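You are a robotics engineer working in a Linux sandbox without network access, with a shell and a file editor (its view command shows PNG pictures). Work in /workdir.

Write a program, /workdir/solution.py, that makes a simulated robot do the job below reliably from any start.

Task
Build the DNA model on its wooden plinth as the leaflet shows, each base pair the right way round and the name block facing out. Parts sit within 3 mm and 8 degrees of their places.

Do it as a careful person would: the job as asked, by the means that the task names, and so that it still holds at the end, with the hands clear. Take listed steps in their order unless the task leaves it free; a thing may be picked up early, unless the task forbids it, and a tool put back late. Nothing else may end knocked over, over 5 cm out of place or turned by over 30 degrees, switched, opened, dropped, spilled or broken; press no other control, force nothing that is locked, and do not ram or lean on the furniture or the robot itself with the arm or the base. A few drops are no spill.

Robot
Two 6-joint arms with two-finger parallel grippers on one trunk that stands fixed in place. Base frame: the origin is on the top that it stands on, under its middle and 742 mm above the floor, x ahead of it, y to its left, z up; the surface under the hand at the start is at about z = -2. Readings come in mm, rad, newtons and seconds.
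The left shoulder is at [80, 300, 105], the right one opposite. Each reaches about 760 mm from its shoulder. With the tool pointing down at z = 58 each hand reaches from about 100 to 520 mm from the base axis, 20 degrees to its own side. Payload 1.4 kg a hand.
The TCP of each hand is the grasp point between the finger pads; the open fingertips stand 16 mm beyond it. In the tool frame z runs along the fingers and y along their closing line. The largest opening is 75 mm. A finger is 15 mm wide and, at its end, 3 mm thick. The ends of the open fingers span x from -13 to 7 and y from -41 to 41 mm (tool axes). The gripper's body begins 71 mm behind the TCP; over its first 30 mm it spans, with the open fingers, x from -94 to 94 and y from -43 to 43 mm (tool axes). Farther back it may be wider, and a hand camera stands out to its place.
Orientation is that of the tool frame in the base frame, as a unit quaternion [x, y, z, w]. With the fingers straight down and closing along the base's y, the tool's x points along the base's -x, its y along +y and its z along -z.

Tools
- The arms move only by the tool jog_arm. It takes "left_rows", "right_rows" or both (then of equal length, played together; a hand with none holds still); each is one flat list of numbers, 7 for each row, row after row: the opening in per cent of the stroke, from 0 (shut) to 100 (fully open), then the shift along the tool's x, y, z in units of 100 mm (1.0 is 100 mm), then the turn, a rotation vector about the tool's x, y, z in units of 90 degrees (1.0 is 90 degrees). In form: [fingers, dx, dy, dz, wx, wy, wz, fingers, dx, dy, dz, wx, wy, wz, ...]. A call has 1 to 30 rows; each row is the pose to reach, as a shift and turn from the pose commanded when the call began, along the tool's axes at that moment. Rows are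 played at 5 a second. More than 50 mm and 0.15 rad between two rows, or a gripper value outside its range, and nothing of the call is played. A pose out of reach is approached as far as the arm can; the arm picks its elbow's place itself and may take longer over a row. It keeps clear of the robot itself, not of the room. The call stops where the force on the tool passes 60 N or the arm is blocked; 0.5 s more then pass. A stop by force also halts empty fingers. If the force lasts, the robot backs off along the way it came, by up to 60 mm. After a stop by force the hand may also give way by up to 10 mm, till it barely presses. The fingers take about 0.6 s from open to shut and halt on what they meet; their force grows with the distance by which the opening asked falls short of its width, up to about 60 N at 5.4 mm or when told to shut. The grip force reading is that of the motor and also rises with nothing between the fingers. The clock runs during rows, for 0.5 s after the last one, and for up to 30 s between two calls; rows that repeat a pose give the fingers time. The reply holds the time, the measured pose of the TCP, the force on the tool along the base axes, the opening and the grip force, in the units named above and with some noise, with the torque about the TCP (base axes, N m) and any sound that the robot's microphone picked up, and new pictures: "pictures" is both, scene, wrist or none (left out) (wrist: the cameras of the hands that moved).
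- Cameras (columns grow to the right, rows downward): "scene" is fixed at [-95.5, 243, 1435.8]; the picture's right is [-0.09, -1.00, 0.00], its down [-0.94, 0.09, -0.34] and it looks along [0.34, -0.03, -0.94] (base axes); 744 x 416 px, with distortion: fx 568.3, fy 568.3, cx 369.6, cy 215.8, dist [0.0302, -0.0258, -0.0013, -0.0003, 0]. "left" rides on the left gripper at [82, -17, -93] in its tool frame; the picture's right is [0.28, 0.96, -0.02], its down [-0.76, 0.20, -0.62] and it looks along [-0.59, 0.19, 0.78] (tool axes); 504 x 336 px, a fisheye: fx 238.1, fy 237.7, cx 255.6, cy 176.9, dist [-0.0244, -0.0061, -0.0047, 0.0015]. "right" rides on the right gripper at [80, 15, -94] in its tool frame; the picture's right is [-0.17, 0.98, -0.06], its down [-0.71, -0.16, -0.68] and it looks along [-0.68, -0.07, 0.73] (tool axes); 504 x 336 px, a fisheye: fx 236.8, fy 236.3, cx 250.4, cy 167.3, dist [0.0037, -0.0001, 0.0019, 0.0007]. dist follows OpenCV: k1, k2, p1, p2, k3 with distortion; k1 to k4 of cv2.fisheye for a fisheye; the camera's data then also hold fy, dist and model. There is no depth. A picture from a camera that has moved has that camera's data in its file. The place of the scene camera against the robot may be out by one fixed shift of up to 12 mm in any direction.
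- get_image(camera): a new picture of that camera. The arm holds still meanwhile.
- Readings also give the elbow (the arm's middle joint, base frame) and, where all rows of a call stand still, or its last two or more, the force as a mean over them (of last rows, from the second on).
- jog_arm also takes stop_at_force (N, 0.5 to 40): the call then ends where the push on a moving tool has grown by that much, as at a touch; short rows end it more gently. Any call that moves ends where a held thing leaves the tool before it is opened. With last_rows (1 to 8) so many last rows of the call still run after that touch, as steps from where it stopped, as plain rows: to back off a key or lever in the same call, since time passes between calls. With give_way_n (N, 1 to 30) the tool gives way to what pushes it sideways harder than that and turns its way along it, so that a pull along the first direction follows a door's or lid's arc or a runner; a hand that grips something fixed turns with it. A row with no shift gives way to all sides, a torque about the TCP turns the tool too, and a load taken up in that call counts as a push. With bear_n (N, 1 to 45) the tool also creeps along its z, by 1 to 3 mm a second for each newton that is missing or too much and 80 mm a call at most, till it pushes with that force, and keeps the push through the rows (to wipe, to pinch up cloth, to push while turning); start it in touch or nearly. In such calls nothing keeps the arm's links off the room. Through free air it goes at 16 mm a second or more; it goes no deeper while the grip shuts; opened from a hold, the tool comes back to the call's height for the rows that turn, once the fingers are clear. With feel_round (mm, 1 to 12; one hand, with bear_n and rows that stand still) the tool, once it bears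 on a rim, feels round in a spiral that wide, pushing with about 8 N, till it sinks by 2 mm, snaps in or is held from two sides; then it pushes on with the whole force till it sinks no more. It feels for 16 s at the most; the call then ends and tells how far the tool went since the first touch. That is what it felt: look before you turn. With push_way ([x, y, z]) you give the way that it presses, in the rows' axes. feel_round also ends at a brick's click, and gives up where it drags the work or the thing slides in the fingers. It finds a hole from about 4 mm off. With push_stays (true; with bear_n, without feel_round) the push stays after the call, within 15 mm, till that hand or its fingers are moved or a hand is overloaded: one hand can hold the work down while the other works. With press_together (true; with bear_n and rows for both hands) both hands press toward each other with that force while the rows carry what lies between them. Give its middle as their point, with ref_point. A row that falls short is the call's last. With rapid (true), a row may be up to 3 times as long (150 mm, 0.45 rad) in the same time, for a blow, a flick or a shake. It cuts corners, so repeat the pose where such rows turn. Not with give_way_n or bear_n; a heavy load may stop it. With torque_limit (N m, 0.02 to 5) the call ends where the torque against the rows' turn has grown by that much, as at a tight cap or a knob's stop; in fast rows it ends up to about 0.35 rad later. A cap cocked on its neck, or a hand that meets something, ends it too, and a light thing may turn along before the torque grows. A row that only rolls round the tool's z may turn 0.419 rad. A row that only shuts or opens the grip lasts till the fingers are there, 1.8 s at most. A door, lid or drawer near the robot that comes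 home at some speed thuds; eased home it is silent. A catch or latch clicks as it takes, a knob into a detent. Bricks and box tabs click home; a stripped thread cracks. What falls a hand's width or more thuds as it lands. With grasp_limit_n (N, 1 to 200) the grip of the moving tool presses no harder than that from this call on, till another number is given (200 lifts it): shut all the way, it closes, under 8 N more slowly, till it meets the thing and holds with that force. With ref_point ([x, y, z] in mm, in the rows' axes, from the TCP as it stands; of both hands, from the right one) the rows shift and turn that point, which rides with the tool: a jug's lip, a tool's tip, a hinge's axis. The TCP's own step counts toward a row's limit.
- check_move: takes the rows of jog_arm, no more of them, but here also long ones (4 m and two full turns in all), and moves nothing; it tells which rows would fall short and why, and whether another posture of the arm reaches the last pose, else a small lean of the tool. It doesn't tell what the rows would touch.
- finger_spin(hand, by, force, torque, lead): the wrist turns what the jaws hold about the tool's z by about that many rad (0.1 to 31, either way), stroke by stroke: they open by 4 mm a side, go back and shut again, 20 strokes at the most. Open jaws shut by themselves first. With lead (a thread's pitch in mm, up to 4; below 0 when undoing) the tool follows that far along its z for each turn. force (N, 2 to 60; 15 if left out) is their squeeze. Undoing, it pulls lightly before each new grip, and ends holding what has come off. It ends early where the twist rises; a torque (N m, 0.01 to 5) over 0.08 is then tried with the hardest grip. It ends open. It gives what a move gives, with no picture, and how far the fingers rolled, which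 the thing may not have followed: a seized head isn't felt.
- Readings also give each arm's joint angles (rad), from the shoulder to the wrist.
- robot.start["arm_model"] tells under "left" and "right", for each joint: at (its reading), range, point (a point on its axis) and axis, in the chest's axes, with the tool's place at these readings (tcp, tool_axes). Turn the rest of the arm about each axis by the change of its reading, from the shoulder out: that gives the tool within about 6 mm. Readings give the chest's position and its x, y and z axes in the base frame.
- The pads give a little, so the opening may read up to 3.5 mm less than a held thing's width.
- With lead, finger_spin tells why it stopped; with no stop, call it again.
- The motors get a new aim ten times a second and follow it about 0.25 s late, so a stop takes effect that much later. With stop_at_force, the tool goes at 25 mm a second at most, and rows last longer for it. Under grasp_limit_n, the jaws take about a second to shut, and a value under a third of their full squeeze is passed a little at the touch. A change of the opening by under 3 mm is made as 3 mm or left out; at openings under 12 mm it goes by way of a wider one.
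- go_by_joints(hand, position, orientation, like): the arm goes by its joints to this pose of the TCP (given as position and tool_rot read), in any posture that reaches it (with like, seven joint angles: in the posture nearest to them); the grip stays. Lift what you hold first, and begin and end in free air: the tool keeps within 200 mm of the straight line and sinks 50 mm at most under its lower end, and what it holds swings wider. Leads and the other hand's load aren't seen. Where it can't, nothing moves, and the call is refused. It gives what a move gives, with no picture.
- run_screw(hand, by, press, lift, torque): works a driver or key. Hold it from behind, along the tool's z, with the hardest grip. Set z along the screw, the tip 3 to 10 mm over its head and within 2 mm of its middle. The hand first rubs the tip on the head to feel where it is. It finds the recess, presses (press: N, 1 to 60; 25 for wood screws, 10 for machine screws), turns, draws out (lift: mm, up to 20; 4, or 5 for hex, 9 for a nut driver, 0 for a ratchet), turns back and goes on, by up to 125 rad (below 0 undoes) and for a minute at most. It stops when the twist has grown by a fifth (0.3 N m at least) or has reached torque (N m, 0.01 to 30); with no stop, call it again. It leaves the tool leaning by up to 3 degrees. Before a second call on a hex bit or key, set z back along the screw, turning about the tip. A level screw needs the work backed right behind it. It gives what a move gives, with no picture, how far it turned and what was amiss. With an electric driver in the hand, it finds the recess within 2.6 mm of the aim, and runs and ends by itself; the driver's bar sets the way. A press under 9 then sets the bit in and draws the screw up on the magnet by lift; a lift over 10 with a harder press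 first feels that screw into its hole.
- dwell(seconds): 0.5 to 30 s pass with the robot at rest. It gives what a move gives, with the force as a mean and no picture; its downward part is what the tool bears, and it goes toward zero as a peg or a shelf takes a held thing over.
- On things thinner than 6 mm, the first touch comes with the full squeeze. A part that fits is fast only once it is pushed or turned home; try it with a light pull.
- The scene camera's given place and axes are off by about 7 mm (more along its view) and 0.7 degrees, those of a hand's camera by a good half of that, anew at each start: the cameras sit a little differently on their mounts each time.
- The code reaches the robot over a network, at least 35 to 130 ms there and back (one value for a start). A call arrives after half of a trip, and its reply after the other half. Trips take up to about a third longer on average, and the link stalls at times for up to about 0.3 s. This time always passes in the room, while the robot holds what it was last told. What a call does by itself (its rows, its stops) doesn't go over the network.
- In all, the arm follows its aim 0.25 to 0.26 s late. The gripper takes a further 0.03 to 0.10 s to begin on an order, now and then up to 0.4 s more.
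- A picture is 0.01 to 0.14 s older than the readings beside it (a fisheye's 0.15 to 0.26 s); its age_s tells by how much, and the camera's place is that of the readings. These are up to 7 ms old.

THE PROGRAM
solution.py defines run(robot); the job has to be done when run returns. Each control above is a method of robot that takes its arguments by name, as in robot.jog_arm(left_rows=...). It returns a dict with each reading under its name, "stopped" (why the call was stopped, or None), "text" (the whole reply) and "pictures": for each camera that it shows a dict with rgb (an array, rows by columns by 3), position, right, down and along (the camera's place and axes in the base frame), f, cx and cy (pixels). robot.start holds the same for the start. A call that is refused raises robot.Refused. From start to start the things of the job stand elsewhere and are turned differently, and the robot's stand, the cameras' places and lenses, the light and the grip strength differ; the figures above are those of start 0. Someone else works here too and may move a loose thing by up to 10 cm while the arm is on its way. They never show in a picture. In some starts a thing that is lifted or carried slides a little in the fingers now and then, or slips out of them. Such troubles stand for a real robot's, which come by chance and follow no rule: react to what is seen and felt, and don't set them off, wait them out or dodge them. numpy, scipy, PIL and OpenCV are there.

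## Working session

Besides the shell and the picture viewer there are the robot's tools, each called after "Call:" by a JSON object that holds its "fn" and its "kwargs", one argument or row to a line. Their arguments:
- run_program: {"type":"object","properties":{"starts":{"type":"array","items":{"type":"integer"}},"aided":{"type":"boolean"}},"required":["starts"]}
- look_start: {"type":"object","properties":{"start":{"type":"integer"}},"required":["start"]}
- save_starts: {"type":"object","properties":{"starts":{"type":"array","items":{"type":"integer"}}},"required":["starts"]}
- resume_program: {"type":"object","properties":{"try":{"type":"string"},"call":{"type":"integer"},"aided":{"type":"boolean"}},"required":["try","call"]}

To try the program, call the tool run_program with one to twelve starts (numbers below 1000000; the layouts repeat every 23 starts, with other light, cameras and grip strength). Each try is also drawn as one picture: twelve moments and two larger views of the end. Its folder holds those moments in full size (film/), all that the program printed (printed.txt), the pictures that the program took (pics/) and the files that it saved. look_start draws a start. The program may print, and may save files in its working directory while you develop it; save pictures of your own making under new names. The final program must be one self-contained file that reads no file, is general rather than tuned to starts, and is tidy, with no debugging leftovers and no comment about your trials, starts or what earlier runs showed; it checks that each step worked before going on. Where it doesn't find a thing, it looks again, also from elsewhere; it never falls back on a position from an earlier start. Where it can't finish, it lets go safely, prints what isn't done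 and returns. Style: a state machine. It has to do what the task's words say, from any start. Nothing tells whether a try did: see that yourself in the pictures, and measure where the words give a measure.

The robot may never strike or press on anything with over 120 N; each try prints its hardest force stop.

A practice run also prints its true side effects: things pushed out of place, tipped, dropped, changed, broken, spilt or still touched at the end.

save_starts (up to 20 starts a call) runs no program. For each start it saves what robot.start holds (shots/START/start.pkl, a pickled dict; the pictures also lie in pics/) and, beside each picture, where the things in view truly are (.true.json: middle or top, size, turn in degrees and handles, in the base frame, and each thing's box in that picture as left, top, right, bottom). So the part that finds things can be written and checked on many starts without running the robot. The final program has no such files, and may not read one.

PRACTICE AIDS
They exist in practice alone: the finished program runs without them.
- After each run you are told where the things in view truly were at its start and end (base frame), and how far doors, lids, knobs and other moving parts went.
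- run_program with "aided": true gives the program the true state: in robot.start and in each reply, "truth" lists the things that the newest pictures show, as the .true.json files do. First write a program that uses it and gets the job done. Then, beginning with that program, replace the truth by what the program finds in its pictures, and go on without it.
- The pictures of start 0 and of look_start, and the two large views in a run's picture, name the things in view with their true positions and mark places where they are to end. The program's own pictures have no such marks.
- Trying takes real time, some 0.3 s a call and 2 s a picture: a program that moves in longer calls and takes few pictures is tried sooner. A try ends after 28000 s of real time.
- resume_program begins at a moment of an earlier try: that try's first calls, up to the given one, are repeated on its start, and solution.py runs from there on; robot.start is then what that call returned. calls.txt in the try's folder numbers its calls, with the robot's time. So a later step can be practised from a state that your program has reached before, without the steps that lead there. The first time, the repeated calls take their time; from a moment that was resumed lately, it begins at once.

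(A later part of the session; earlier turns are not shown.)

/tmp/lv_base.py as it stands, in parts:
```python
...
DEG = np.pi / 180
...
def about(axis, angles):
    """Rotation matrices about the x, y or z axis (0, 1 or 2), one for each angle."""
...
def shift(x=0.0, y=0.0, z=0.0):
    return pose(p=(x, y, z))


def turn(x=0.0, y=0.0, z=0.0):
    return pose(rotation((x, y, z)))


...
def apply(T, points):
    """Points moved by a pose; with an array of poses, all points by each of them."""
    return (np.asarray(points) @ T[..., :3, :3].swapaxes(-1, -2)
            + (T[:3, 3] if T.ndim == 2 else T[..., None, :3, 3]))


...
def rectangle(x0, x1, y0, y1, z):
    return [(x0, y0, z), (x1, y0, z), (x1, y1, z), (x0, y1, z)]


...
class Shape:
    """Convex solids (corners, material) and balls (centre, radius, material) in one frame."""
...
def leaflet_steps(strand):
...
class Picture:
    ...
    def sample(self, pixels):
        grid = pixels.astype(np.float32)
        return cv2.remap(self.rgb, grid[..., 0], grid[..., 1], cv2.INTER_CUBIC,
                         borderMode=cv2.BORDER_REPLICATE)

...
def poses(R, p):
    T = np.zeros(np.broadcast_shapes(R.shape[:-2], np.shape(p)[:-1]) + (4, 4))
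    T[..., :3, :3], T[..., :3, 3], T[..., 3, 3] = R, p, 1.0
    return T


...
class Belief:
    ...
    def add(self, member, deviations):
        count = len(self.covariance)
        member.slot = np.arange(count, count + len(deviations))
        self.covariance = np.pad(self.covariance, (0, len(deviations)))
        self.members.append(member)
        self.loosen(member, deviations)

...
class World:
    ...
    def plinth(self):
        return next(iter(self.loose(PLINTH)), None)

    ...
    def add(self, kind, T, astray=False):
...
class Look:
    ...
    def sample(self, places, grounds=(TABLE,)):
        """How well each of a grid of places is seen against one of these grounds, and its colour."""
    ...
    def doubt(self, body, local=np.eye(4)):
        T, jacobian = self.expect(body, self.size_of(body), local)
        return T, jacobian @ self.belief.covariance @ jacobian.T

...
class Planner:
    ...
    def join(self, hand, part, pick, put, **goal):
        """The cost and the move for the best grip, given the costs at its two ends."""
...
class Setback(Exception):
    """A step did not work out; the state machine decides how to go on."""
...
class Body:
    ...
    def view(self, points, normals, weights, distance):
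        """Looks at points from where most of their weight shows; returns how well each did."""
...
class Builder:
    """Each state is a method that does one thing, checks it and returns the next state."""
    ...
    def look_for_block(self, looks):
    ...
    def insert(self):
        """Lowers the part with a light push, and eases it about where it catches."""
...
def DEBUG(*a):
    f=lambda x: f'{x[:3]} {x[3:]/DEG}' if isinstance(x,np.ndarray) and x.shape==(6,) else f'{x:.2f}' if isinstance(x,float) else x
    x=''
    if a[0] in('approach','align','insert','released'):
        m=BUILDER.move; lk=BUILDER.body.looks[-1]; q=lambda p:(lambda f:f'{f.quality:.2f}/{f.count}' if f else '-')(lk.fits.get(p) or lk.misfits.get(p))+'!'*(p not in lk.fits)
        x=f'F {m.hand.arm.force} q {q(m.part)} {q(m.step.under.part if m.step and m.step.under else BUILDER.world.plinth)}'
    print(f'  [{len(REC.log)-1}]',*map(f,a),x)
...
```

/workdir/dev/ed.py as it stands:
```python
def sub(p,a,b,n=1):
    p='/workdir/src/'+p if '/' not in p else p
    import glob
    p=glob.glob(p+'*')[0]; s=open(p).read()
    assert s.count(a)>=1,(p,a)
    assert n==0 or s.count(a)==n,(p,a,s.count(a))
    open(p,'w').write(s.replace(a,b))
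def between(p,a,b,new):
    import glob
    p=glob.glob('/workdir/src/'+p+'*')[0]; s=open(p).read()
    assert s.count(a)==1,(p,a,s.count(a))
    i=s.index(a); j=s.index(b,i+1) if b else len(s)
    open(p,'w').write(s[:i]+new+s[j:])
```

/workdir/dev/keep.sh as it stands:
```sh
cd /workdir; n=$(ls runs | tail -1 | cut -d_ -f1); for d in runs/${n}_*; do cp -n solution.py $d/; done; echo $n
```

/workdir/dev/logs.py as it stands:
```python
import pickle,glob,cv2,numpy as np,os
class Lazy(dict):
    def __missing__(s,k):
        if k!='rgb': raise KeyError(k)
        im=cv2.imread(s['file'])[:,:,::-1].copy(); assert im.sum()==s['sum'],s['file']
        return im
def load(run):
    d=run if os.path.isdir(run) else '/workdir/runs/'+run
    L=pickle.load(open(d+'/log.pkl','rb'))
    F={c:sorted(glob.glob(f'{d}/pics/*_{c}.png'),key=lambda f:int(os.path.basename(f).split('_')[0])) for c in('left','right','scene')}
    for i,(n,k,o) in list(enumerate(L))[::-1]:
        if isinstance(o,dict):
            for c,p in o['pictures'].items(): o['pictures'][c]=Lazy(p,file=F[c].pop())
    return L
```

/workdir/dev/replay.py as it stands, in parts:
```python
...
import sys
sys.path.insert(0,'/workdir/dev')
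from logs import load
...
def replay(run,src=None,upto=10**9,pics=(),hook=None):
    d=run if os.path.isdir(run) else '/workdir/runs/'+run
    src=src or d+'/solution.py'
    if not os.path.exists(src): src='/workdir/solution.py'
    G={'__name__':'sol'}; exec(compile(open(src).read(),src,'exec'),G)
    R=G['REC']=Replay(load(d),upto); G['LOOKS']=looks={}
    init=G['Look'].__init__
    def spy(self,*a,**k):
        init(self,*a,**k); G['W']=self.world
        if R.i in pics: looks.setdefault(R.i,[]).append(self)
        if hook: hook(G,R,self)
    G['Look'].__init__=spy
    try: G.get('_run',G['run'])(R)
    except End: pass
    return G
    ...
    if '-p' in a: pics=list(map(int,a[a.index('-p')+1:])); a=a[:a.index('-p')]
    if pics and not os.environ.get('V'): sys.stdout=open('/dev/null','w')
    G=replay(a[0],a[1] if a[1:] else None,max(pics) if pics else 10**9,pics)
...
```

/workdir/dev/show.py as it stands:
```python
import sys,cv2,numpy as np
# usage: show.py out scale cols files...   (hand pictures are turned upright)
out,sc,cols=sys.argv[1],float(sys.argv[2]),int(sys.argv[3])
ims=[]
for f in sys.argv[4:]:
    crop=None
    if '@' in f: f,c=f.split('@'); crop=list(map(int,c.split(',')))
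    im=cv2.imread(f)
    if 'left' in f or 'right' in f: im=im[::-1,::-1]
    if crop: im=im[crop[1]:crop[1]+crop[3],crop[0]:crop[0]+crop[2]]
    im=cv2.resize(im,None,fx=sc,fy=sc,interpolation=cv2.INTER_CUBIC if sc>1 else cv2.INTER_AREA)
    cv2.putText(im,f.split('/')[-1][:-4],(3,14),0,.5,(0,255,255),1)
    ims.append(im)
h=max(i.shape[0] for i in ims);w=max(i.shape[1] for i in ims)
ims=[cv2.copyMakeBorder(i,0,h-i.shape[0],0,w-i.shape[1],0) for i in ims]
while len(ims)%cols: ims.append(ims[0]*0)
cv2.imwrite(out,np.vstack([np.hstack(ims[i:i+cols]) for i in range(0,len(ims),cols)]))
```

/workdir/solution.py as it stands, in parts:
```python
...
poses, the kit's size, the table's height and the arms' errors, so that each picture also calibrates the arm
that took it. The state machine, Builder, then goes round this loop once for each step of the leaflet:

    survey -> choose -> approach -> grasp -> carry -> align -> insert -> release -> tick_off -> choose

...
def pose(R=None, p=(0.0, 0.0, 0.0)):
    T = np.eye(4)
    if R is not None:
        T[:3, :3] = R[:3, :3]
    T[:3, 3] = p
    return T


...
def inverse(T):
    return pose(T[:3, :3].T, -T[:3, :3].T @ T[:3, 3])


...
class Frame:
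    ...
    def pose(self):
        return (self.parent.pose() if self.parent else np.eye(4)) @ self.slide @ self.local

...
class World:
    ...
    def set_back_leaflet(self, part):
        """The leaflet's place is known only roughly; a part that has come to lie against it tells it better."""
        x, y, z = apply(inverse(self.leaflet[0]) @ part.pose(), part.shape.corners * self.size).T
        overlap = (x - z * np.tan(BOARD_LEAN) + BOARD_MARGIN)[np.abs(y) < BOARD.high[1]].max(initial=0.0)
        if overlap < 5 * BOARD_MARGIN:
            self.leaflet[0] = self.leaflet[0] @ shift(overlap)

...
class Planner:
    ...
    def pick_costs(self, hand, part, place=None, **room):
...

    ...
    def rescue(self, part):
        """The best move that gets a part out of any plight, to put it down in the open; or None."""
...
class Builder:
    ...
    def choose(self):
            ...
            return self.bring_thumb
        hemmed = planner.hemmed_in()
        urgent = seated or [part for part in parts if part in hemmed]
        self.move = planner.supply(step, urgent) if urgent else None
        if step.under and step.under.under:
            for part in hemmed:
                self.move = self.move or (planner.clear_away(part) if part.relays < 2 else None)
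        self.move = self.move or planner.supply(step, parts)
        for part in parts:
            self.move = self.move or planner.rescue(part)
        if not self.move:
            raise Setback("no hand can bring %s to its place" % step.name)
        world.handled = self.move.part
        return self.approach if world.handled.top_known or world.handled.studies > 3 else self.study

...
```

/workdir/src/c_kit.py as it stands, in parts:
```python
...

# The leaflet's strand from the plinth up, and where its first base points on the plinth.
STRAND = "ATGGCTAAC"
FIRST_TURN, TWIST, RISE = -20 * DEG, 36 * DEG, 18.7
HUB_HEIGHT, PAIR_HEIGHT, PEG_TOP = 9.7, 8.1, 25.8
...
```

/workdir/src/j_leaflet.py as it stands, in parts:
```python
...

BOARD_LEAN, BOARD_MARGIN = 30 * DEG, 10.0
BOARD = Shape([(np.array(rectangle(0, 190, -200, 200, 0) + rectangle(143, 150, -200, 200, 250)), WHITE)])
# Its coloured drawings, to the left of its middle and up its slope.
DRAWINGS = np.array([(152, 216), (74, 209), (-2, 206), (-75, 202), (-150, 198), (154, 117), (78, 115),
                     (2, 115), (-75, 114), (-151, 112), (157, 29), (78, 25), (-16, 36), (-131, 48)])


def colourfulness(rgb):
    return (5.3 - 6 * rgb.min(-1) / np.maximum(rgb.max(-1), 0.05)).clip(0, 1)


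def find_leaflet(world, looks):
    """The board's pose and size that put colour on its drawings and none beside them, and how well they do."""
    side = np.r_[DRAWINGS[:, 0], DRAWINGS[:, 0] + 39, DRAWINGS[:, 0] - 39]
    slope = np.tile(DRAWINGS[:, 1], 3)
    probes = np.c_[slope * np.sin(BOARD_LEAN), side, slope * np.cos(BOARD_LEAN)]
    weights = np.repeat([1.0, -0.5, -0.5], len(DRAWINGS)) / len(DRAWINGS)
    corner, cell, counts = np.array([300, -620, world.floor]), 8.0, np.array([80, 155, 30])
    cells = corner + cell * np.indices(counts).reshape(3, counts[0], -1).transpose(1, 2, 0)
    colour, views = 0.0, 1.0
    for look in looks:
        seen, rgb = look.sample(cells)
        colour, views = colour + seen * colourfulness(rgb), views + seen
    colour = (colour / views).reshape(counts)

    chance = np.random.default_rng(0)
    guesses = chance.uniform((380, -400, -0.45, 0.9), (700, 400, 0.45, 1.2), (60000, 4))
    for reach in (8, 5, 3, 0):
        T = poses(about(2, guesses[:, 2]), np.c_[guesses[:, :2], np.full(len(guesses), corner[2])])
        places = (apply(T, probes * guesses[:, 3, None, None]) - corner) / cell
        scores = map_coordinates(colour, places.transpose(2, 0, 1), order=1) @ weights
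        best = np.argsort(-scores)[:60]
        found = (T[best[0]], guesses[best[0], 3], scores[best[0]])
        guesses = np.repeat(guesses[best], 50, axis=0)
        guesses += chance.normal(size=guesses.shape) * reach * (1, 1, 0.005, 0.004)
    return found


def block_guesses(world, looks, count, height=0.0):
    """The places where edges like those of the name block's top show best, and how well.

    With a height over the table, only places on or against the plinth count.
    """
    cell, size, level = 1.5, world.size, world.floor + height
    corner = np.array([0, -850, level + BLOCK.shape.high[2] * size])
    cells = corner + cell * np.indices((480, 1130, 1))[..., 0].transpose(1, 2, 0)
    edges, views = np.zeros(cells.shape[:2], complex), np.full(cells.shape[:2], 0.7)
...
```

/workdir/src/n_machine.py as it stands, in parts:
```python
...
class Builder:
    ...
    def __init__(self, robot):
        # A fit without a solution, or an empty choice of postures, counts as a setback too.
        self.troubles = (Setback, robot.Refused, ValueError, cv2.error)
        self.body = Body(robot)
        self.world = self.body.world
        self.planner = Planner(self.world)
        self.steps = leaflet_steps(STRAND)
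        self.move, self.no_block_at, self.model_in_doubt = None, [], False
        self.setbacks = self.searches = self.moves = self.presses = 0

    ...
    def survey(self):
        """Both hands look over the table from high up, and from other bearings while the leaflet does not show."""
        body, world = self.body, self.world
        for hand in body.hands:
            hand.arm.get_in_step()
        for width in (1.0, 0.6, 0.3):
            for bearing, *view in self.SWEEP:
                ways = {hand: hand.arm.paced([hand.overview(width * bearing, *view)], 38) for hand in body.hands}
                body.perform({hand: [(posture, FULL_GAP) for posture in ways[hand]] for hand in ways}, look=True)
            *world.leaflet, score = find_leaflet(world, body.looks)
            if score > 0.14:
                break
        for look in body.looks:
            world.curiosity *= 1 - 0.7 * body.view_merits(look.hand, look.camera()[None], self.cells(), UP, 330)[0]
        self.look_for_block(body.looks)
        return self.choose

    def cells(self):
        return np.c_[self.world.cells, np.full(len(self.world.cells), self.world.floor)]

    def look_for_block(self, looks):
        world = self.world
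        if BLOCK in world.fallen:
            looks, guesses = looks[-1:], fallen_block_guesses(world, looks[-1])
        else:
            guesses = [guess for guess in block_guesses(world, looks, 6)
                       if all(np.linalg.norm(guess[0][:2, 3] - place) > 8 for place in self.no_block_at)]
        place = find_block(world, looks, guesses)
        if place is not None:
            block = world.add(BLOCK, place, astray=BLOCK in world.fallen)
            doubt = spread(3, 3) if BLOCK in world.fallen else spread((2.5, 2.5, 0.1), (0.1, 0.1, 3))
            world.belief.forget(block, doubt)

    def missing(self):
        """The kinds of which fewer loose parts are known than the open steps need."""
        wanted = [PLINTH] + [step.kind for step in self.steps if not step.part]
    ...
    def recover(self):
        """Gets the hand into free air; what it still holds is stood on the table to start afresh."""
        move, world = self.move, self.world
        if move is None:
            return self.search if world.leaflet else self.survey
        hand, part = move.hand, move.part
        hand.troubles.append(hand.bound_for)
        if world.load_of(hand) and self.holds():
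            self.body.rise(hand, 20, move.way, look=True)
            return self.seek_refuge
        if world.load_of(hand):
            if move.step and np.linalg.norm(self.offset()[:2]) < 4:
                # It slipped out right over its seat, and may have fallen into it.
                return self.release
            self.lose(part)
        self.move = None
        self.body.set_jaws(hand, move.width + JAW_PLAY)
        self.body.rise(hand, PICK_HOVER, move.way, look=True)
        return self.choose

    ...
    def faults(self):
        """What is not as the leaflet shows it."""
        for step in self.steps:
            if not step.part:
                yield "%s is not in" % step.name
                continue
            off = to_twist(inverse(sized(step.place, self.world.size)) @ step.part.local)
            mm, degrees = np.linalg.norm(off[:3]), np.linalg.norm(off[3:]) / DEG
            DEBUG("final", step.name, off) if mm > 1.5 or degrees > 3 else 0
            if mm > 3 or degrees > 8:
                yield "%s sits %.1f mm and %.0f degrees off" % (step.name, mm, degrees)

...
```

```bash
cd /workdir && cp -r src /tmp/src_v2 && python - <<'E'
import sys; sys.path.insert(0,'dev')
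from ed import *
f='/workdir/src/j_leaflet.py'; s=open(f).read()
a=s.index('BOARD_LEAN, BOARD_MARGIN'); b=s.index('def block_guesses')
new='''BOARD_LEAN, BOARD_MARGIN = 30 * DEG, 10.0
BOARD = Shape([(np.array(rectangle(0, 200, -212, 212, 0) + rectangle(153, 165, -212, 212, 268)), WHITE)])
# The leaflet's drawings: how far to the left of its middle, how far up its slope, and their radius.
DRAWINGS = np.array([(158, 218, 27), (76, 220, 31), (0, 217, 27), (-78, 219, 26), (-156, 215, 23),
                     (158, 126, 21), (79, 126, 20), (0, 126, 21), (-79, 128, 21), (-157, 127, 19),
                     (158, 40, 17), (78, 30, 21), (-20, 52, 26), (-137, 52, 37)])
ARC = [(33, 10), (28, 4), (20, 2), (11, 5), (6, 14), (6, 23), (11, 31), (20, 34), (28, 32)]
# The letters of the strand in its title: width and strokes, in half millimetres.
LETTERS = {"A": (37, [[(5, 34), (19, 2), (33, 34)], [(10, 25), (28, 25)]]), "C": (38, [ARC + [(33, 26)]]),
           "G": (41, [ARC + [(35, 28), (35, 20), (23, 20)]]), "T": (31, [[(3, 3), (29, 3)], [(16, 3), (16, 34)]])}


def on_leaflet(side, slope):
    return np.multiply.outer(side, (0, 1, 0)) + np.multiply.outer(slope, (np.sin(BOARD_LEAN), 0, np.cos(BOARD_LEAN)))


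def colourfulness(rgb):
    return (5.3 - 6 * rgb.min(-1) / np.maximum(rgb.max(-1), 0.05)).clip(0, 1)


def find_leaflet(world, looks):
    """The board's pose and size that put warm colours on its drawings and none beside them, and how well they do."""
    corner, cell, counts = np.array([300, -620, world.floor]), 8.0, np.array([80, 155, 34])
    cells = corner + cell * np.indices(counts).reshape(3, counts[0], -1).transpose(1, 2, 0)
    colour, views = 0.0, 0.3
    for look in looks:
        seen, rgb = look.sample(cells)
        warmth = (3 - 3 * rgb[..., 1:].min(-1) / np.maximum(rgb[..., :2].max(-1), 0.05)).clip(0, 1)
        colour, views = colour + seen * (warmth - 0.25), views + seen
    colour = (colour / views).reshape(counts)

    def match(guesses, probes):
        drawn = ((DRAWINGS[:, 2] - cdist(probes, DRAWINGS[:, :2])).max(1) / 8).clip(-1, 1)
        T = poses(about(2, guesses[:, 2]), np.c_[guesses[:, :2], np.full(len(guesses), corner[2])])
        places = (apply(T, on_leaflet(*probes.T) * guesses[:, 3, None, None]) - corner) / cell
        shown = map_coordinates(colour, places.transpose(2, 0, 1), order=1)
        return (shown * (drawn - drawn.mean())).mean(1) / np.sqrt(drawn.var() * (shown.var(1) + 0.003))

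    chance = np.random.default_rng(0)
    guesses = chance.uniform((380, -400, -0.45, 0.9), (700, 400, 0.45, 1.2), (60000, 4))
    scores = match(guesses, np.vstack([DRAWINGS[:, :2] + (aside, 0) for aside in (-39, 0, 39)]))
    guesses, page = guesses[np.argsort(-scores)[:200]], np.mgrid[-195:196:13, 10:260:13].reshape(2, -1).T
    for kept, reach in ((60, 8), (30, 6), (15, 4), (8, 3), (4, 2), (1, 1)):
        stir = chance.normal(0, reach, (len(guesses), 3000 // len(guesses), 4)) * (1, 1, 0.007, 0.005)
        tries = guesses[:, None] + stir - stir[:, :1]
        scores = match(tries.reshape(-1, 4), page).reshape(tries.shape[:2])
        best = np.argsort(-scores.max(1))[:kept]
        guesses = tries[best, scores[best].argmax(1)]
    x, y, yaw, size = guesses[0]
    DEBUG("leaflet", guesses[0], scores.max())
    return shift(x, y, corner[2]) @ turn(z=yaw), size, scores.max()


def read_title(look, place, size):
    """For each base of the three codons in the leaflet's title, how well each letter matches it."""
    def strokes(shade):
        return cv2.GaussianBlur(shade, (0, 0), 1.5) - cv2.GaussianBlur(shade, (0, 0), 6)

    slope, side = np.mgrid[320:245:-0.5, 45:-215:-0.5]
    seen, rgb = look.sample(apply(place, on_leaflet(side, slope) * size))
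    band, matches = strokes(rgb.mean(2)) * (seen > 0), []
    for _, lines in LETTERS.values():
        letter = cv2.polylines(np.ones((76, 78), np.float32), [np.add(line, 20) for line in lines], False, 0, 6)
        matches.append(cv2.matchTemplate(band, strokes(letter)[17:-17, 20:-20], cv2.TM_CCOEFF_NORMED))
    strides = np.add.outer((0, 0, 14) * 3, [width for width, _ in LETTERS.values()])
    # From the last base back: how well the rest of the line can match, by its first letter and where that stands.
    rests = [np.zeros_like(matches)]
    for stride in strides[::-1]:
        onward = cv2.dilate(rests[0].max(0), np.ones((5, 9), np.uint8))
        rests.insert(0, matches + np.array([np.pad(onward[:, step:], ((0, 0), (0, step))) for step in stride]))
    (rows, columns), reading, near = np.indices(matches[0].shape), [], True
    for rest, stride in zip(rests, strides):
        first, row, column = np.unravel_index(np.where(near, rest, -np.inf).argmax(), rest.shape)
        reading.append(np.max(matches, (1, 2), initial=0, where=np.hypot(rows - row, columns - column) < 4))
        near = (np.abs(rows - row) <= 2) & (np.abs(columns - column - stride[first]) <= 4)
    return np.array(reading)


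'''
open(f,'w').write(s[:a]+new+s[b:])
sub('c_','''# The leaflet's strand from the plinth up, and where its first base points on the plinth.
STRAND = "ATGGCTAAC"
''','''# Where the strand's first base points on the plinth, and how the helix goes on from there.
''')
sub('n_','''        self.steps = leaflet_steps(STRAND)
        self.move, self.no_block_at, self.model_in_doubt = None, [], False''','''        self.steps, self.move, self.no_block_at, self.model_in_doubt = [], None, [], False''')
sub('n_','score > 0.14','score > 0.45')
sub('n_','''        self.look_for_block(body.looks)
        return self.choose
''','''        self.look_for_block(body.looks)
        return self.read_leaflet

    def read_leaflet(self):
        """Reads the strand off the leaflet's title, from more places as long as a letter is in doubt."""
        body, world, readings = self.body, self.world, 0.0
        for distance in (300, 260, 340, 260, 300):
            place, size = world.leaflet
            title = apply(place, on_leaflet(*np.mgrid[30:-181:-35, 270:301:30].reshape(2, -1)) * size)
            body.view(title, -(place @ turn(y=BOARD_LEAN))[:3, 0], np.ones(len(title)), distance)
            *world.leaflet, _ = find_leaflet(world, body.looks)
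            reading = read_title(body.looks[-1], *world.leaflet)
            DEBUG("title", reading.argmax(1), reading.max(1), np.diff(np.sort(reading))[:, -1])
            readings = readings + reading * (reading.max(1).min() > 0.6)
            if np.diff(np.sort(readings))[:, -1].min() > 0.05:
                strand = "".join(list(LETTERS)[letter] for letter in readings.argmax(1))
                print("The leaflet's strand is %s." % strand)
                self.steps = leaflet_steps(strand)
                return self.choose
        raise Setback("the leaflet's title cannot be read")
''')
sub('n_','return self.search if world.leaflet else self.survey','return self.search if self.steps else self.survey')
sub('n_','''        """What is not as the leaflet shows it."""
''','''        """What is not as the leaflet shows it."""
        if not self.steps:
            yield "the leaflet was not read, so nothing is built"
''')
E
cat > dev/title.py <<'E'

# harness: three title readings, then stop
def _choose(self):
    self.n=getattr(self,'n',0)+1
    return self.read_leaflet if self.n<3 else self.finish
Builder.choose=_choose
E
cat dev/mk.sh; sh dev/mk.sh dev/title.py
```

```text
cd /workdir; cat src/*.py dev/rec.py $@ > solution.py; python -c "import ast;ast.parse(open('solution.py').read())"; cp solution.py /tmp/last_solution.py
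```

Call:
{"fn": "run_program", "kwargs": {
  "starts": [140,120,132,205,220,126],
  "aided": true
}}

```text
start 140: the program ran to its end; ended at 48 s after 15 calls; force stops 0; side effects: none; picture: runs/038_start140/film.png
truly, at the start (base frame, mm): model plinth middle [298.0, -190.0, 19.0], turned -49.0 degrees; name block middle [578.0, -510.0, 3.0], turned 12.0 degrees; backbone rung middle [345.0, -34.0, 6.0], turned 23.0 degrees; green and red base pair middle [186.0, -452.0, -3.0], turned -25.0 degrees; backbone rung middle [329.0, 70.0, 6.0], turned -6.0 degrees; green and red base pair middle [331.0, -444.0, -3.0], turned 177.0 degrees; backbone rung middle [253.0, 162.0, 6.0], turned -1.0 degrees; yellow and blue base pair middle [451.0, -491.0, -3.0], turned 0.0 degrees; backbone rung middle [263.0, 328.0, 6.0], turned -67.0 degrees; yellow and blue base pair middle [487.0, -289.0, -3.0], turned -15.0 degrees; backbone rung middle [534.0, -210.0, 6.0], turned -94.0 degrees; yellow and blue base pair middle [331.0, -378.0, -3.0], turned -173.0 degrees; backbone rung middle [455.0, -46.0, 6.0], turned -92.0 degrees; green and red base pair middle [439.0, -413.0, -3.0], turned 10.0 degrees; backbone rung middle [587.0, 99.0, 6.0], turned -30.0 degrees; green and red base pair middle [483.0, -363.0, -3.0], turned -12.0 degrees
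truly, at the end (base frame, mm): model plinth middle [298.0, -190.0, 19.0], turned -49.0 degrees; name block middle [578.0, -510.0, 3.0], turned 12.0 degrees; green and red base pair middle [186.0, -452.0, -3.0], turned -25.0 degrees; backbone rung middle [329.0, 70.0, 6.0], turned -6.0 degrees; green and red base pair middle [331.0, -444.0, -3.0], turned 177.0 degrees; backbone rung middle [253.0, 162.0, 6.0], turned -1.0 degrees; yellow and blue base pair middle [451.0, -491.0, -3.0], turned 0.0 degrees; backbone rung middle [263.0, 328.0, 6.0], turned -67.0 degrees; yellow and blue base pair middle [487.0, -289.0, -3.0], turned -15.0 degrees; backbone rung middle [534.0, -210.0, 6.0], turned -94.0 degrees; yellow and blue base pair middle [331.0, -378.0, -3.0], turned -173.0 degrees; green and red base pair middle [439.0, -413.0, -3.0], turned 10.0 degrees; green and red base pair middle [483.0, -363.0, -3.0], turned -12.0 degrees; backbone rung middle [543.0, 262.0, 6.0], turned -43.0 degrees; green and red base pair middle [292.0, -319.0, -3.0], turned 171.0 degrees; backbone rung middle [389.0, -604.0, 6.0], turned -93.0 degrees
0 moves 0 setbacks; Not done: name block is not in; rung 1 is not in; base pair 1 is not i

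start 120: the program ran to its end; ended at 49 s after 15 calls; force stops 0; side effects: none; picture: runs/038_start120/film.png
truly, at the start (base frame, mm): model plinth middle [222.0, -231.0, 19.0], turned -94.0 degrees; name block middle [320.0, -634.0, 3.0], turned -146.0 degrees; backbone rung middle [333.0, -90.0, 6.0], turned 179.0 degrees; green and red base pair middle [218.0, -478.0, -2.0], turned 4.0 degrees; backbone rung middle [133.0, 183.0, 6.0], turned 61.0 degrees; green and red base pair middle [399.0, -439.0, -2.0], turned 175.0 degrees; backbone rung middle [224.0, 80.0, 6.0], turned 0.0 degrees; yellow and blue base pair middle [204.0, -339.0, -2.0], turned -21.0 degrees; backbone rung middle [54.0, -166.0, 6.0], turned -5.0 degrees; yellow and blue base pair middle [374.0, -494.0, -2.0], turned -45.0 degrees; backbone rung middle [424.0, -230.0, 6.0], turned 154.0 degrees; yellow and blue base pair middle [325.0, -344.0, -2.0], turned 159.0 degrees; backbone rung middle [507.0, -46.0, 6.0], turned -24.0 degrees; green and red base pair middle [433.0, -326.0, -2.0], turned 4.0 degrees; backbone rung middle [497.0, 115.0, 6.0], turned -23.0 degrees; green and red base pair middle [342.0, -396.0, -2.0], turned -7.0 degrees
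truly, at the end (base frame, mm): model plinth middle [222.0, -231.0, 19.0], turned -94.0 degrees; name block middle [320.0, -634.0, 3.0], turned -146.0 degrees; backbone rung middle [333.0, -90.0, 6.0], turned 179.0 degrees; green and red base pair middle [218.0, -478.0, -2.0], turned 4.0 degrees; backbone rung middle [133.0, 183.0, 6.0], turned 61.0 degrees; green and red base pair middle [399.0, -439.0, -2.0], turned 175.0 degrees; backbone rung middle [224.0, 80.0, 6.0], turned 0.0 degrees; yellow and blue base pair middle [204.0, -339.0, -2.0], turned -21.0 degrees; backbone rung middle [54.0, -166.0, 6.0], turned -5.0 degrees; yellow and blue base pair middle [374.0, -494.0, -2.0], turned -45.0 degrees; backbone rung middle [424.0, -230.0, 6.0], turned 154.0 degrees; yellow and blue base pair middle [325.0, -344.0, -2.0], turned 159.0 degrees; backbone rung middle [507.0, -46.0, 6.0], turned -24.0 degrees; green and red base pair middle [433.0, -326.0, -2.0], turned 4.0 degrees; backbone rung middle [497.0, 115.0, 6.0], turned -23.0 degrees; green and red base pair middle [342.0, -396.0, -2.0], turned -7.0 degrees
0 moves 0 setbacks; Not done: name block is not in; rung 1 is not in; base pair 1 is not i

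start 132: the program ran to its end; ended at 64 s after 21 calls; force stops 0; side effects: none; picture: runs/038_start132/film.png
truly, at the start (base frame, mm): model plinth middle [256.0, 236.0, 20.0], turned -62.0 degrees; name block middle [419.0, -92.0, 3.0], turned 6.0 degrees; backbone rung middle [188.0, 342.0, 7.0], turned 3.0 degrees; green and red base pair middle [312.0, 2.0, -2.0], turned -177.0 degrees; backbone rung middle [176.0, 451.0, 7.0], turned 14.0 degrees; green and red base pair middle [94.0, 121.0, -2.0], turned 42.0 degrees; backbone rung middle [168.0, 538.0, 7.0], turned 12.0 degrees; yellow and blue base pair middle [400.0, -41.0, -2.0], turned -172.0 degrees; backbone rung middle [74.0, 667.0, 7.0], turned 168.0 degrees; yellow and blue base pair middle [398.0, 120.0, -2.0], turned 8.0 degrees; backbone rung middle [378.0, 314.0, 7.0], turned 116.0 degrees; yellow and blue base pair middle [357.0, 50.0, -2.0], turned 177.0 degrees; backbone rung middle [446.0, 443.0, 7.0], turned -178.0 degrees; green and red base pair middle [274.0, -140.0, -2.0], turned 0.0 degrees; backbone rung middle [387.0, 524.0, 7.0], turned 14.0 degrees; green and red base pair middle [255.0, 87.0, -2.0], turned -15.0 degrees
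truly, at the end (base frame, mm): model plinth middle [256.0, 236.0, 20.0], turned -62.0 degrees; name block middle [419.0, -92.0, 3.0], turned 6.0 degrees; backbone rung middle [188.0, 342.0, 7.0], turned 3.0 degrees; backbone rung middle [176.0, 451.0, 7.0], turned 14.0 degrees; green and red base pair middle [94.0, 121.0, -2.0], turned 42.0 degrees; backbone rung middle [168.0, 538.0, 7.0], turned 12.0 degrees; yellow and blue base pair middle [400.0, -41.0, -2.0], turned -172.0 degrees; backbone rung middle [74.0, 667.0, 7.0], turned 168.0 degrees; yellow and blue base pair middle [398.0, 120.0, -2.0], turned 8.0 degrees; backbone rung middle [378.0, 314.0, 7.0], turned 116.0 degrees; yellow and blue base pair middle [357.0, 50.0, -2.0], turned 177.0 degrees; backbone rung middle [446.0, 443.0, 7.0], turned -178.0 degrees; green and red base pair middle [274.0, -140.0, -2.0], turned 0.0 degrees; backbone rung middle [387.0, 524.0, 7.0], turned 14.0 degrees; green and red base pair middle [255.0, 87.0, -2.0], turned -15.0 degrees; backbone rung middle [359.0, 702.0, 7.0], turned 17.0 degrees
0 moves 0 setbacks; Not done: name block is not in; rung 1 is not in; base pair 1 is not i

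start 205: the program ran to its end; ended at 53 s after 17 calls; force stops 0; side effects: none; picture: runs/038_start205/film.png
truly, at the start (base frame, mm): model plinth middle [304.0, 191.0, 22.0], turned -96.0 degrees; name block middle [456.0, -157.0, 4.0], turned -23.0 degrees; backbone rung middle [189.0, 348.0, 8.0], turned -118.0 degrees; green and red base pair middle [146.0, 28.0, -2.0], turned -18.0 degrees; backbone rung middle [438.0, 718.0, 8.0], turned -166.0 degrees; green and red base pair middle [402.0, -57.0, -2.0], turned -164.0 degrees; backbone rung middle [354.0, 483.0, 8.0], turned 31.0 degrees; yellow and blue base pair middle [266.0, 55.0, -2.0], turned 5.0 degrees; backbone rung middle [152.0, 469.0, 8.0], turned -2.0 degrees; yellow and blue base pair middle [436.0, -92.0, -2.0], turned 13.0 degrees; backbone rung middle [414.0, 319.0, 8.0], turned -154.0 degrees; yellow and blue base pair middle [418.0, 7.0, -2.0], turned -8.0 degrees; backbone rung middle [464.0, 153.0, 8.0], turned 122.0 degrees; green and red base pair middle [408.0, 73.0, -2.0], turned -11.0 degrees; backbone rung middle [603.0, 443.0, 8.0], turned -69.0 degrees; green and red base pair middle [290.0, 0.0, -2.0], turned -177.0 degrees
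truly, at the end (base frame, mm): model plinth middle [304.0, 191.0, 22.0], turned -96.0 degrees; name block middle [456.0, -157.0, 4.0], turned -23.0 degrees; backbone rung middle [189.0, 348.0, 8.0], turned -118.0 degrees; backbone rung middle [438.0, 718.0, 8.0], turned -166.0 degrees; green and red base pair middle [402.0, -57.0, -2.0], turned -164.0 degrees; backbone rung middle [354.0, 483.0, 8.0], turned 31.0 degrees; yellow and blue base pair middle [266.0, 55.0, -2.0], turned 5.0 degrees; backbone rung middle [152.0, 469.0, 8.0], turned -2.0 degrees; yellow and blue base pair middle [436.0, -92.0, -2.0], turned 13.0 degrees; backbone rung middle [414.0, 319.0, 8.0], turned -154.0 degrees; yellow and blue base pair middle [418.0, 7.0, -2.0], turned -8.0 degrees; backbone rung middle [464.0, 153.0, 8.0], turned 122.0 degrees; backbone rung middle [603.0, 443.0, 8.0], turned -69.0 degrees; green and red base pair middle [290.0, 0.0, -2.0], turned -177.0 degrees; backbone rung middle [406.0, 619.0, 8.0], turned 21.0 degrees; green and red base pair middle [273.0, -125.0, -2.0], turned -163.0 degrees
0 moves 0 setbacks; Not done: name block is not in; rung 1 is not in; base pair 1 is not i

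start 220: the program ran to its end; ended at 66 s after 21 calls; force stops 0; side effects: none; picture: runs/038_start220/film.png
truly, at the start (base frame, mm): model plinth middle [241.0, 120.0, 19.0], turned 81.0 degrees; name block middle [346.0, -266.0, 1.0], turned -45.0 degrees; backbone rung middle [374.0, 252.0, 4.0], turned 0.0 degrees; green and red base pair middle [262.0, -92.0, -5.0], turned -177.0 degrees; backbone rung middle [264.0, 282.0, 4.0], turned -92.0 degrees; green and red base pair middle [382.0, -150.0, -5.0], turned -178.0 degrees; backbone rung middle [309.0, 421.0, 4.0], turned -22.0 degrees; yellow and blue base pair middle [118.0, -63.0, -5.0], turned 177.0 degrees; backbone rung middle [375.0, 521.0, 4.0], turned -16.0 degrees; yellow and blue base pair middle [391.0, 74.0, -5.0], turned -35.0 degrees; backbone rung middle [445.0, 146.0, 4.0], turned 146.0 degrees; yellow and blue base pair middle [177.0, -140.0, -5.0], turned 7.0 degrees; backbone rung middle [497.0, 330.0, 4.0], turned -3.0 degrees; green and red base pair middle [407.0, -192.0, -5.0], turned 0.0 degrees; backbone rung middle [609.0, 378.0, 4.0], turned 142.0 degrees; green and red base pair middle [394.0, 0.0, -5.0], turned -9.0 degrees
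truly, at the end (base frame, mm): model plinth middle [241.0, 120.0, 19.0], turned 81.0 degrees; name block middle [346.0, -266.0, 1.0], turned -45.0 degrees; backbone rung middle [374.0, 252.0, 4.0], turned 0.0 degrees; green and red base pair middle [262.0, -92.0, -5.0], turned -177.0 degrees; backbone rung middle [264.0, 282.0, 4.0], turned -92.0 degrees; green and red base pair middle [382.0, -150.0, -5.0], turned -178.0 degrees; backbone rung middle [309.0, 421.0, 4.0], turned -22.0 degrees; backbone rung middle [375.0, 521.0, 4.0], turned -16.0 degrees; yellow and blue base pair middle [391.0, 74.0, -5.0], turned -35.0 degrees; backbone rung middle [445.0, 146.0, 4.0], turned 146.0 degrees; backbone rung middle [497.0, 330.0, 4.0], turned -3.0 degrees; green and red base pair middle [407.0, -192.0, -5.0], turned 0.0 degrees; backbone rung middle [609.0, 378.0, 4.0], turned 142.0 degrees; green and red base pair middle [394.0, 0.0, -5.0], turned -9.0 degrees; backbone rung middle [618.0, 498.0, 4.0], turned -11.0 degrees; green and red base pair middle [198.0, -9.0, -5.0], turned -33.0 degrees
0 moves 0 setbacks; Not done: name block is not in; rung 1 is not in; base pair 1 is not i

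start 126: the program ran to its end; ended at 48 s after 15 calls; force stops 0; side effects: none; picture: runs/038_start126/film.png
truly, at the start (base frame, mm): model plinth middle [306.0, -232.0, 18.0], turned -94.0 degrees; name block middle [380.0, -599.0, 2.0], turned 5.0 degrees; backbone rung middle [216.0, -100.0, 5.0], turned -7.0 degrees; green and red base pair middle [123.0, -441.0, -3.0], turned 25.0 degrees; backbone rung middle [290.0, -19.0, 5.0], turned -24.0 degrees; green and red base pair middle [438.0, -469.0, -3.0], turned -179.0 degrees; backbone rung middle [189.0, -209.0, 5.0], turned 98.0 degrees; yellow and blue base pair middle [230.0, -519.0, -3.0], turned -178.0 degrees; backbone rung middle [272.0, 99.0, 5.0], turned 176.0 degrees; yellow and blue base pair middle [359.0, -521.0, -3.0], turned 171.0 degrees; backbone rung middle [419.0, -290.0, 5.0], turned -83.0 degrees; yellow and blue base pair middle [245.0, -408.0, -3.0], turned -159.0 degrees; backbone rung middle [465.0, 77.0, 5.0], turned -89.0 degrees; green and red base pair middle [280.0, -581.0, -3.0], turned -21.0 degrees; backbone rung middle [427.0, 322.0, 5.0], turned -2.0 degrees; green and red base pair middle [432.0, -422.0, -3.0], turned -7.0 degrees
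truly, at the end (base frame, mm): model plinth middle [306.0, -232.0, 18.0], turned -94.0 degrees; name block middle [380.0, -599.0, 2.0], turned 5.0 degrees; backbone rung middle [216.0, -100.0, 5.0], turned -7.0 degrees; green and red base pair middle [123.0, -441.0, -3.0], turned 25.0 degrees; backbone rung middle [290.0, -19.0, 5.0], turned -24.0 degrees; green and red base pair middle [438.0, -469.0, -3.0], turned -179.0 degrees; backbone rung middle [189.0, -209.0, 5.0], turned 98.0 degrees; yellow and blue base pair middle [230.0, -519.0, -3.0], turned -178.0 degrees; backbone rung middle [272.0, 99.0, 5.0], turned 176.0 degrees; yellow and blue base pair middle [359.0, -521.0, -3.0], turned 171.0 degrees; backbone rung middle [419.0, -290.0, 5.0], turned -83.0 degrees; yellow and blue base pair middle [245.0, -408.0, -3.0], turned -159.0 degrees; backbone rung middle [465.0, 77.0, 5.0], turned -89.0 degrees; green and red base pair middle [280.0, -581.0, -3.0], turned -21.0 degrees; backbone rung middle [427.0, 322.0, 5.0], turned -2.0 degrees; green and red base pair middle [432.0, -422.0, -3.0], turned -7.0 degrees
0 moves 0 setbacks; Not done: name block is not in; rung 1 is not in; base pair 1 is not i
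```

```bash
cd /workdir && sh dev/keep.sh; for d in runs/038_*; do echo $d; grep "title\|leaflet\|ADD\|LOSE\|Setb" $d/trace.txt | grep -v strand | cut -c1-150; done; python dev/show.py view/a.png 0.7 4 $(for d in runs/038_*; do ls $d/pics/*.png | tail -3 | head -2; done)
```

```text
038
runs/038_start120
  [7] leaflet [ 496.14 -317.64   -0.12    0.98] 0.67 
  [9] leaflet [ 496.41 -319.74   -0.1     0.98] 0.71 
  [9] title [0 3 2 2 1 3 0 0 1] [0.92 0.89 0.96 0.95 0.95 0.97 0.92 0.92 0.95] [0.68 0.74 0.13 0.12 0.11 0.81 0.64 0.68 0.11] 
  [11] leaflet [ 494.62 -320.65   -0.08    0.98] 0.72 
  [11] title [0 3 2 2 1 3 0 0 1] [0.93 0.88 0.96 0.95 0.96 0.96 0.94 0.91 0.96] [0.71 0.74 0.12 0.1  0.12 0.77 0.71 0.7  0.11] 
  [13] leaflet [ 494.69 -320.44   -0.08    0.98] 0.73 
  [13] title [0 3 2 2 1 3 0 0 1] [0.93 0.89 0.95 0.95 0.96 0.97 0.93 0.92 0.96] [0.68 0.71 0.11 0.11 0.12 0.77 0.67 0.66 0.12] 
runs/038_start126
  [7] leaflet [ 512.91 -324.4    -0.12    1.  ] 0.62 
  [9] leaflet [ 518.92 -325.52   -0.15    1.01] 0.66 
  [9] title [0 3 2 2 1 3 0 0 1] [0.92 0.88 0.94 0.94 0.95 0.96 0.91 0.91 0.95] [0.7  0.74 0.12 0.12 0.11 0.79 0.69 0.62 0.12] 
  [11] leaflet [ 518.17 -325.55   -0.15    1.  ] 0.68 
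  [11] title [0 3 2 2 1 3 0 0 1] [0.92 0.88 0.95 0.93 0.95 0.97 0.93 0.91 0.95] [0.69 0.73 0.11 0.11 0.12 0.78 0.66 0.68 0.11] 
  [13] leaflet [ 517.96 -325.72   -0.14    1.01] 0.68 
  [13] title [0 3 2 2 1 3 0 0 1] [0.92 0.9  0.95 0.95 0.95 0.96 0.92 0.89 0.95] [0.7  0.69 0.13 0.11 0.11 0.75 0.72 0.67 0.13] 
runs/038_start132
  [7] leaflet [456.74 140.39   0.11   1.03] 0.59 
  [11] leaflet [455.5  134.48   0.13   1.05] 0.69 
  [11] title [0 3 2 2 1 3 0 0 1] [0.92 0.86 0.94 0.94 0.95 0.96 0.92 0.9  0.95] [0.7  0.66 0.09 0.09 0.11 0.77 0.71 0.68 0.12] 
  [15] leaflet [456.06 134.66   0.13   1.05] 0.70 
  [15] title [0 3 2 2 1 3 0 0 1] [0.9  0.84 0.94 0.93 0.95 0.95 0.93 0.91 0.96] [0.62 0.64 0.08 0.07 0.13 0.79 0.72 0.69 0.12] 
  [19] leaflet [455.75 135.34   0.13   1.05] 0.71 
  [19] title [0 3 2 2 1 3 0 0 1] [0.9  0.86 0.95 0.94 0.94 0.94 0.93 0.91 0.96] [0.63 0.71 0.09 0.08 0.11 0.8  0.67 0.68 0.11] 
runs/038_start140
  [7] leaflet [ 573.19 -267.86    0.07    1.01] 0.66 
  [9] leaflet [ 576.42 -267.69    0.04    1.  ] 0.69 
  [9] title [0 3 2 2 1 3 0 0 1] [0.92 0.9  0.94 0.95 0.96 0.96 0.93 0.92 0.96] [0.71 0.73 0.13 0.11 0.12 0.77 0.69 0.62 0.12] 
  [11] leaflet [ 575.94 -266.67    0.04    1.01] 0.73 
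  [11] title [0 3 2 2 1 3 0 0 1] [0.89 0.85 0.94 0.94 0.95 0.96 0.92 0.92 0.96] [0.67 0.68 0.13 0.1  0.11 0.82 0.72 0.68 0.12] 
  [13] leaflet [ 580.56 -272.1     0.11    1.01] 0.73 
  [13] title [0 3 2 2 1 3 0 0 1] [0.89 0.87 0.92 0.93 0.94 0.95 0.93 0.92 0.93] [0.67 0.66 0.1  0.13 0.09 0.78 0.69 0.7  0.09] 
runs/038_start205
  [7] leaflet [549.16 116.74  -0.     1.09] 0.61 
  [9] leaflet [560.51 121.91  -0.02   1.12] 0.69 
  [9] title [0 3 2 2 1 3 0 0 1] [0.84 0.82 0.91 0.91 0.94 0.95 0.94 0.93 0.94] [0.62 0.54 0.13 0.13 0.1  0.73 0.73 0.67 0.09] 
  [13] leaflet [560.38 120.96  -0.03   1.12] 0.70 
  [13] title [0 3 2 2 1 3 0 0 1] [0.93 0.9  0.93 0.93 0.93 0.93 0.9  0.85 0.91] [0.68 0.72 0.15 0.13 0.09 0.72 0.67 0.54 0.14] 
  [15] leaflet [559.36 121.26  -0.04   1.12] 0.69 
  [15] title [0 3 2 2 1 3 0 0 1] [0.92 0.9  0.96 0.94 0.94 0.92 0.86 0.83 0.9 ] [0.66 0.74 0.14 0.12 0.11 0.73 0.57 0.59 0.11] 
runs/038_start220
  [7] leaflet [517.51  25.74  -0.12   0.95] 0.60 
  [11] leaflet [517.79  25.6   -0.12   0.95] 0.66 
  [11] title [0 3 2 2 1 3 0 0 1] [0.94 0.86 0.95 0.95 0.95 0.92 0.91 0.89 0.94] [0.73 0.74 0.11 0.12 0.12 0.77 0.68 0.66 0.14] 
  [15] leaflet [512.13  25.2   -0.13   0.97] 0.67 
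  [15] title [0 3 2 2 1 3 0 0 1] [0.91 0.84 0.94 0.93 0.92 0.96 0.92 0.9  0.92] [0.67 0.62 0.09 0.08 0.13 0.77 0.69 0.6  0.13] 
  [19] leaflet [529.47  25.08  -0.12   0.96] 0.68 
  [19] title [0 3 2 2 1 3 0 0 1] [0.93 0.92 0.93 0.92 0.93 0.96 0.91 0.89 0.91] [0.7  0.75 0.15 0.13 0.09 0.79 0.65 0.62 0.12] 
```

View /workdir/view/a.png

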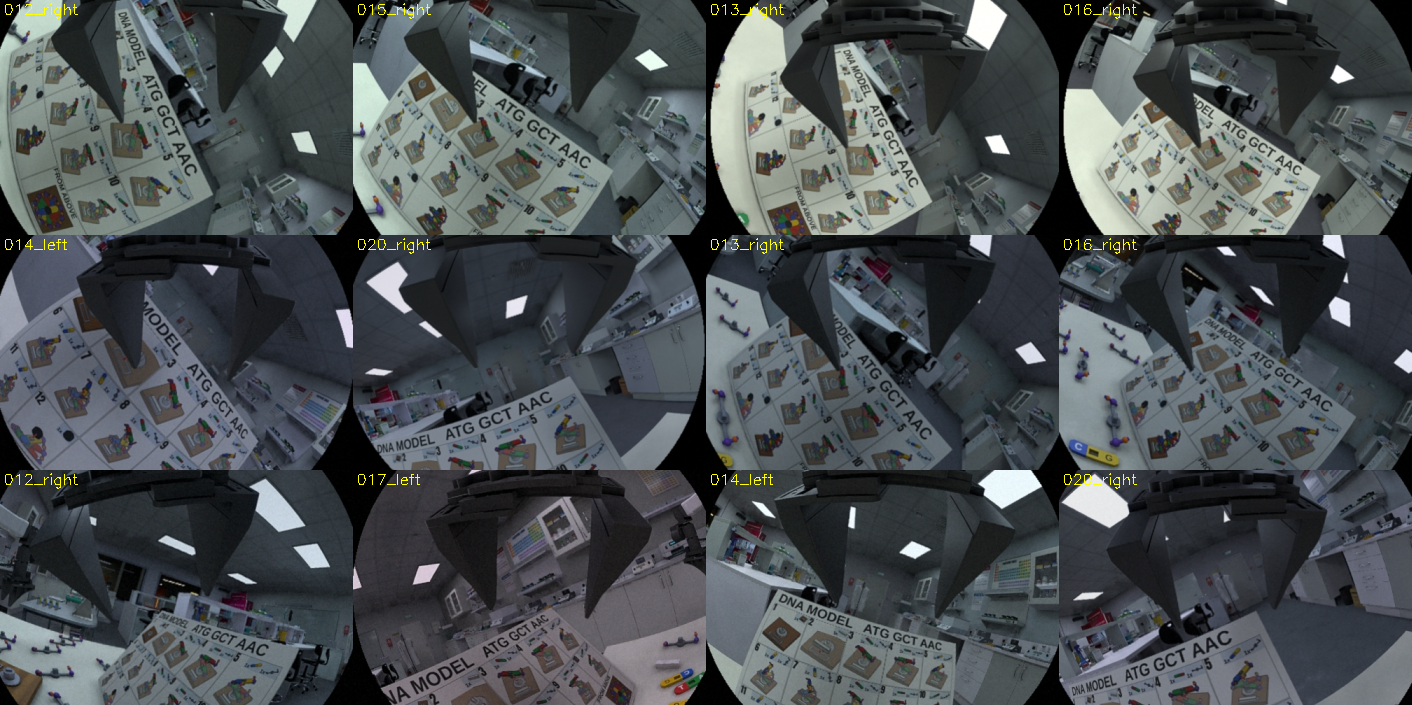

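```bash
cd /workdir && sh dev/mk.sh && cat > /tmp/q2.py <<'E'
import sys; sys.path.insert(0,'/workdir/dev')
from replay import *
run=sys.argv[1]; out=sys.stdout; sys.stdout=open('/dev/null','w')
G=replay(run,'/workdir/solution.py',7); W=G['W']; B=G['BUILDER']; P=B.planner
res=[]
for p in W.parts:
    if not p.kind.grips: continue
    d=G['BOARD'].distance(G['apply'](G['inverse'](W.leaflet[0]@G['shift'](-10)),p.pose()[None,:3,3]+(0,0,5))/W.leaflet[1])[0]*W.leaflet[1]
    if d<90: res.append((round(d),p.kind.name[:4],round(min(P.pick_costs(h,p).min() for h in W.hands),1)))
print(int(run.split('start')[1])%23,run,' '.join('%s:%s:%s'%r for r in sorted(res)[:4]),file=out)
E
ls -d runs/028_* runs/029_* | sed 's/runs.//' | xargs -P2 -n1 python /tmp/q2.py | sort -n
```

```text
0 029_start115 30:name:0.5 44:cap:0.5 61:rung:0.1 65:G-C :0.4
1 028_start93 62:A-T :0.1 62:rung:0.0 65:A-T :0.0 83:rung:0.3
1 029_start116 53:A-T :0.1 61:A-T :0.0 61:rung:0.0 73:rung:0.3
2 028_start94 22:rung:0.5 27:cap:0.7 30:name:3.6 67:G-C :0.2
4 028_start96 42:rung:0.3 69:A-T :0.1 69:name:0.3 71:cap:0.1
7 028_start99 45:rung:0.0 75:G-C :0.0 86:A-T :0.0 87:A-T :0.1
8 028_start100 37:G-C :0.1 62:cap:0.6 74:rung:0.1 77:A-T :0.1
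9 028_start101 58:cap:0.1 58:rung:0.1 65:G-C :0.2 84:name:0.1
10 028_start102 24:rung:0.6 58:name:1.9 62:rung:1.7 78:G-C :0.2
11 028_start103 40:A-T :0.1 50:A-T :0.0 69:rung:0.2 77:rung:0.0
12 029_start104 29:cap:0.3 44:G-C :0.3 48:rung:0.5 87:rung:0.7
13 029_start105 65:A-T :0.0 70:rung:0.0
14 028_start106 54:rung:0.0 63:A-T :0.4 70:A-T :0.1
15 029_start107 61:G-C :0.2
16 029_start108 34:cap:0.7 39:name:0.4 56:A-T :0.2 80:A-T :0.3
17 029_start109 21:cap:0.3 47:G-C :0.1 48:name:0.1 48:rung:0.0
18 029_start110 43:G-C :0.2 55:rung:0.6 78:name:0.3 83:rung:0.4
19 029_start111 16:cap:0.5 51:A-T :0.1 54:rung:0.0 85:A-T :0.0
20 028_start89 46:rung:0.2 56:rung:0.7 57:cap:2.2 65:A-T :0.1
20 029_start112 44:rung:0.2 53:rung:0.7 57:cap:2.8 66:A-T :0.1
21 028_start90 67:name:0.3 67:rung:0.2 85:G-C :0.1
21 029_start113 67:rung:0.2 70:name:0.3 89:G-C :0.1
22 028_start91 51:G-C :0.4 67:rung:0.4
22 029_start114 48:G-C :0.4 66:rung:0.4 90:A-T :0.0
```

```bash
cd /workdir && python - <<'E'
import sys; sys.path.insert(0,'dev')
from ed import *
sub('h_','''        """The leaflet's place is known only roughly; a part that has come to lie against it tells it better."""
        x, y, z = apply(inverse(self.leaflet[0]) @ part.pose(), part.shape.corners * self.size).T
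        overlap = (x - z * np.tan(BOARD_LEAN) + BOARD_MARGIN)[np.abs(y) < BOARD.high[1]].max(initial=0.0)
''','''        """The leaflet's place is known only roughly; a part that lies against it tells it better."""
        x, y, z = apply(inverse(self.leaflet[0]) @ part.pose(), part.shape.corners * self.size).T
        before_it = np.abs(y) < BOARD.high[1] * self.leaflet[1] - 2 * BOARD_MARGIN
        overlap = (x - z * np.tan(BOARD_LEAN) + BOARD_MARGIN)[before_it].max(initial=0.0)
''')
sub('n_','''        for part in parts:
            self.move = self.move or planner.rescue(part)
        if not self.move:
''','''        for part in parts:
            self.move = self.move or planner.rescue(part)
        if not self.move:
            world.set_back_leaflet(max(parts, key=lambda part: part.sightings))
''')
sub('a_','''that took it. The state machine, Builder, then goes round this loop once for each step of the leaflet:

    survey -> choose -> approach''','''that took it. The state machine, Builder, starts with survey and read_leaflet, and then goes round this loop
once for each step of the leaflet:

    choose -> approach''')
E
python dev/final.py; cp solution.py /tmp/final_v3.py; head -12 solution.py
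```

```text
undefined set()
2881 lines; long: [] trailing: [] blank3: 0
"""Builds the DNA model: the name block, nine rungs with their base pairs, and the cap.

The parts are found by fitting solid models to the hand cameras' pictures. One Kalman filter holds their
poses, the kit's size, the table's height and the arms' errors, so that each picture also calibrates the arm
that took it. The state machine, Builder, starts with survey and read_leaflet, and then goes round this loop
once for each step of the leaflet:

    choose -> approach -> grasp -> carry -> align -> insert -> release -> tick_off -> choose

A part that no hand can bring to its seat in one go is first set down elsewhere. The cap is pressed home after
its release. A state whose check fails raises a Setback, which leads to recover. The last states are inspect
and finish.
```

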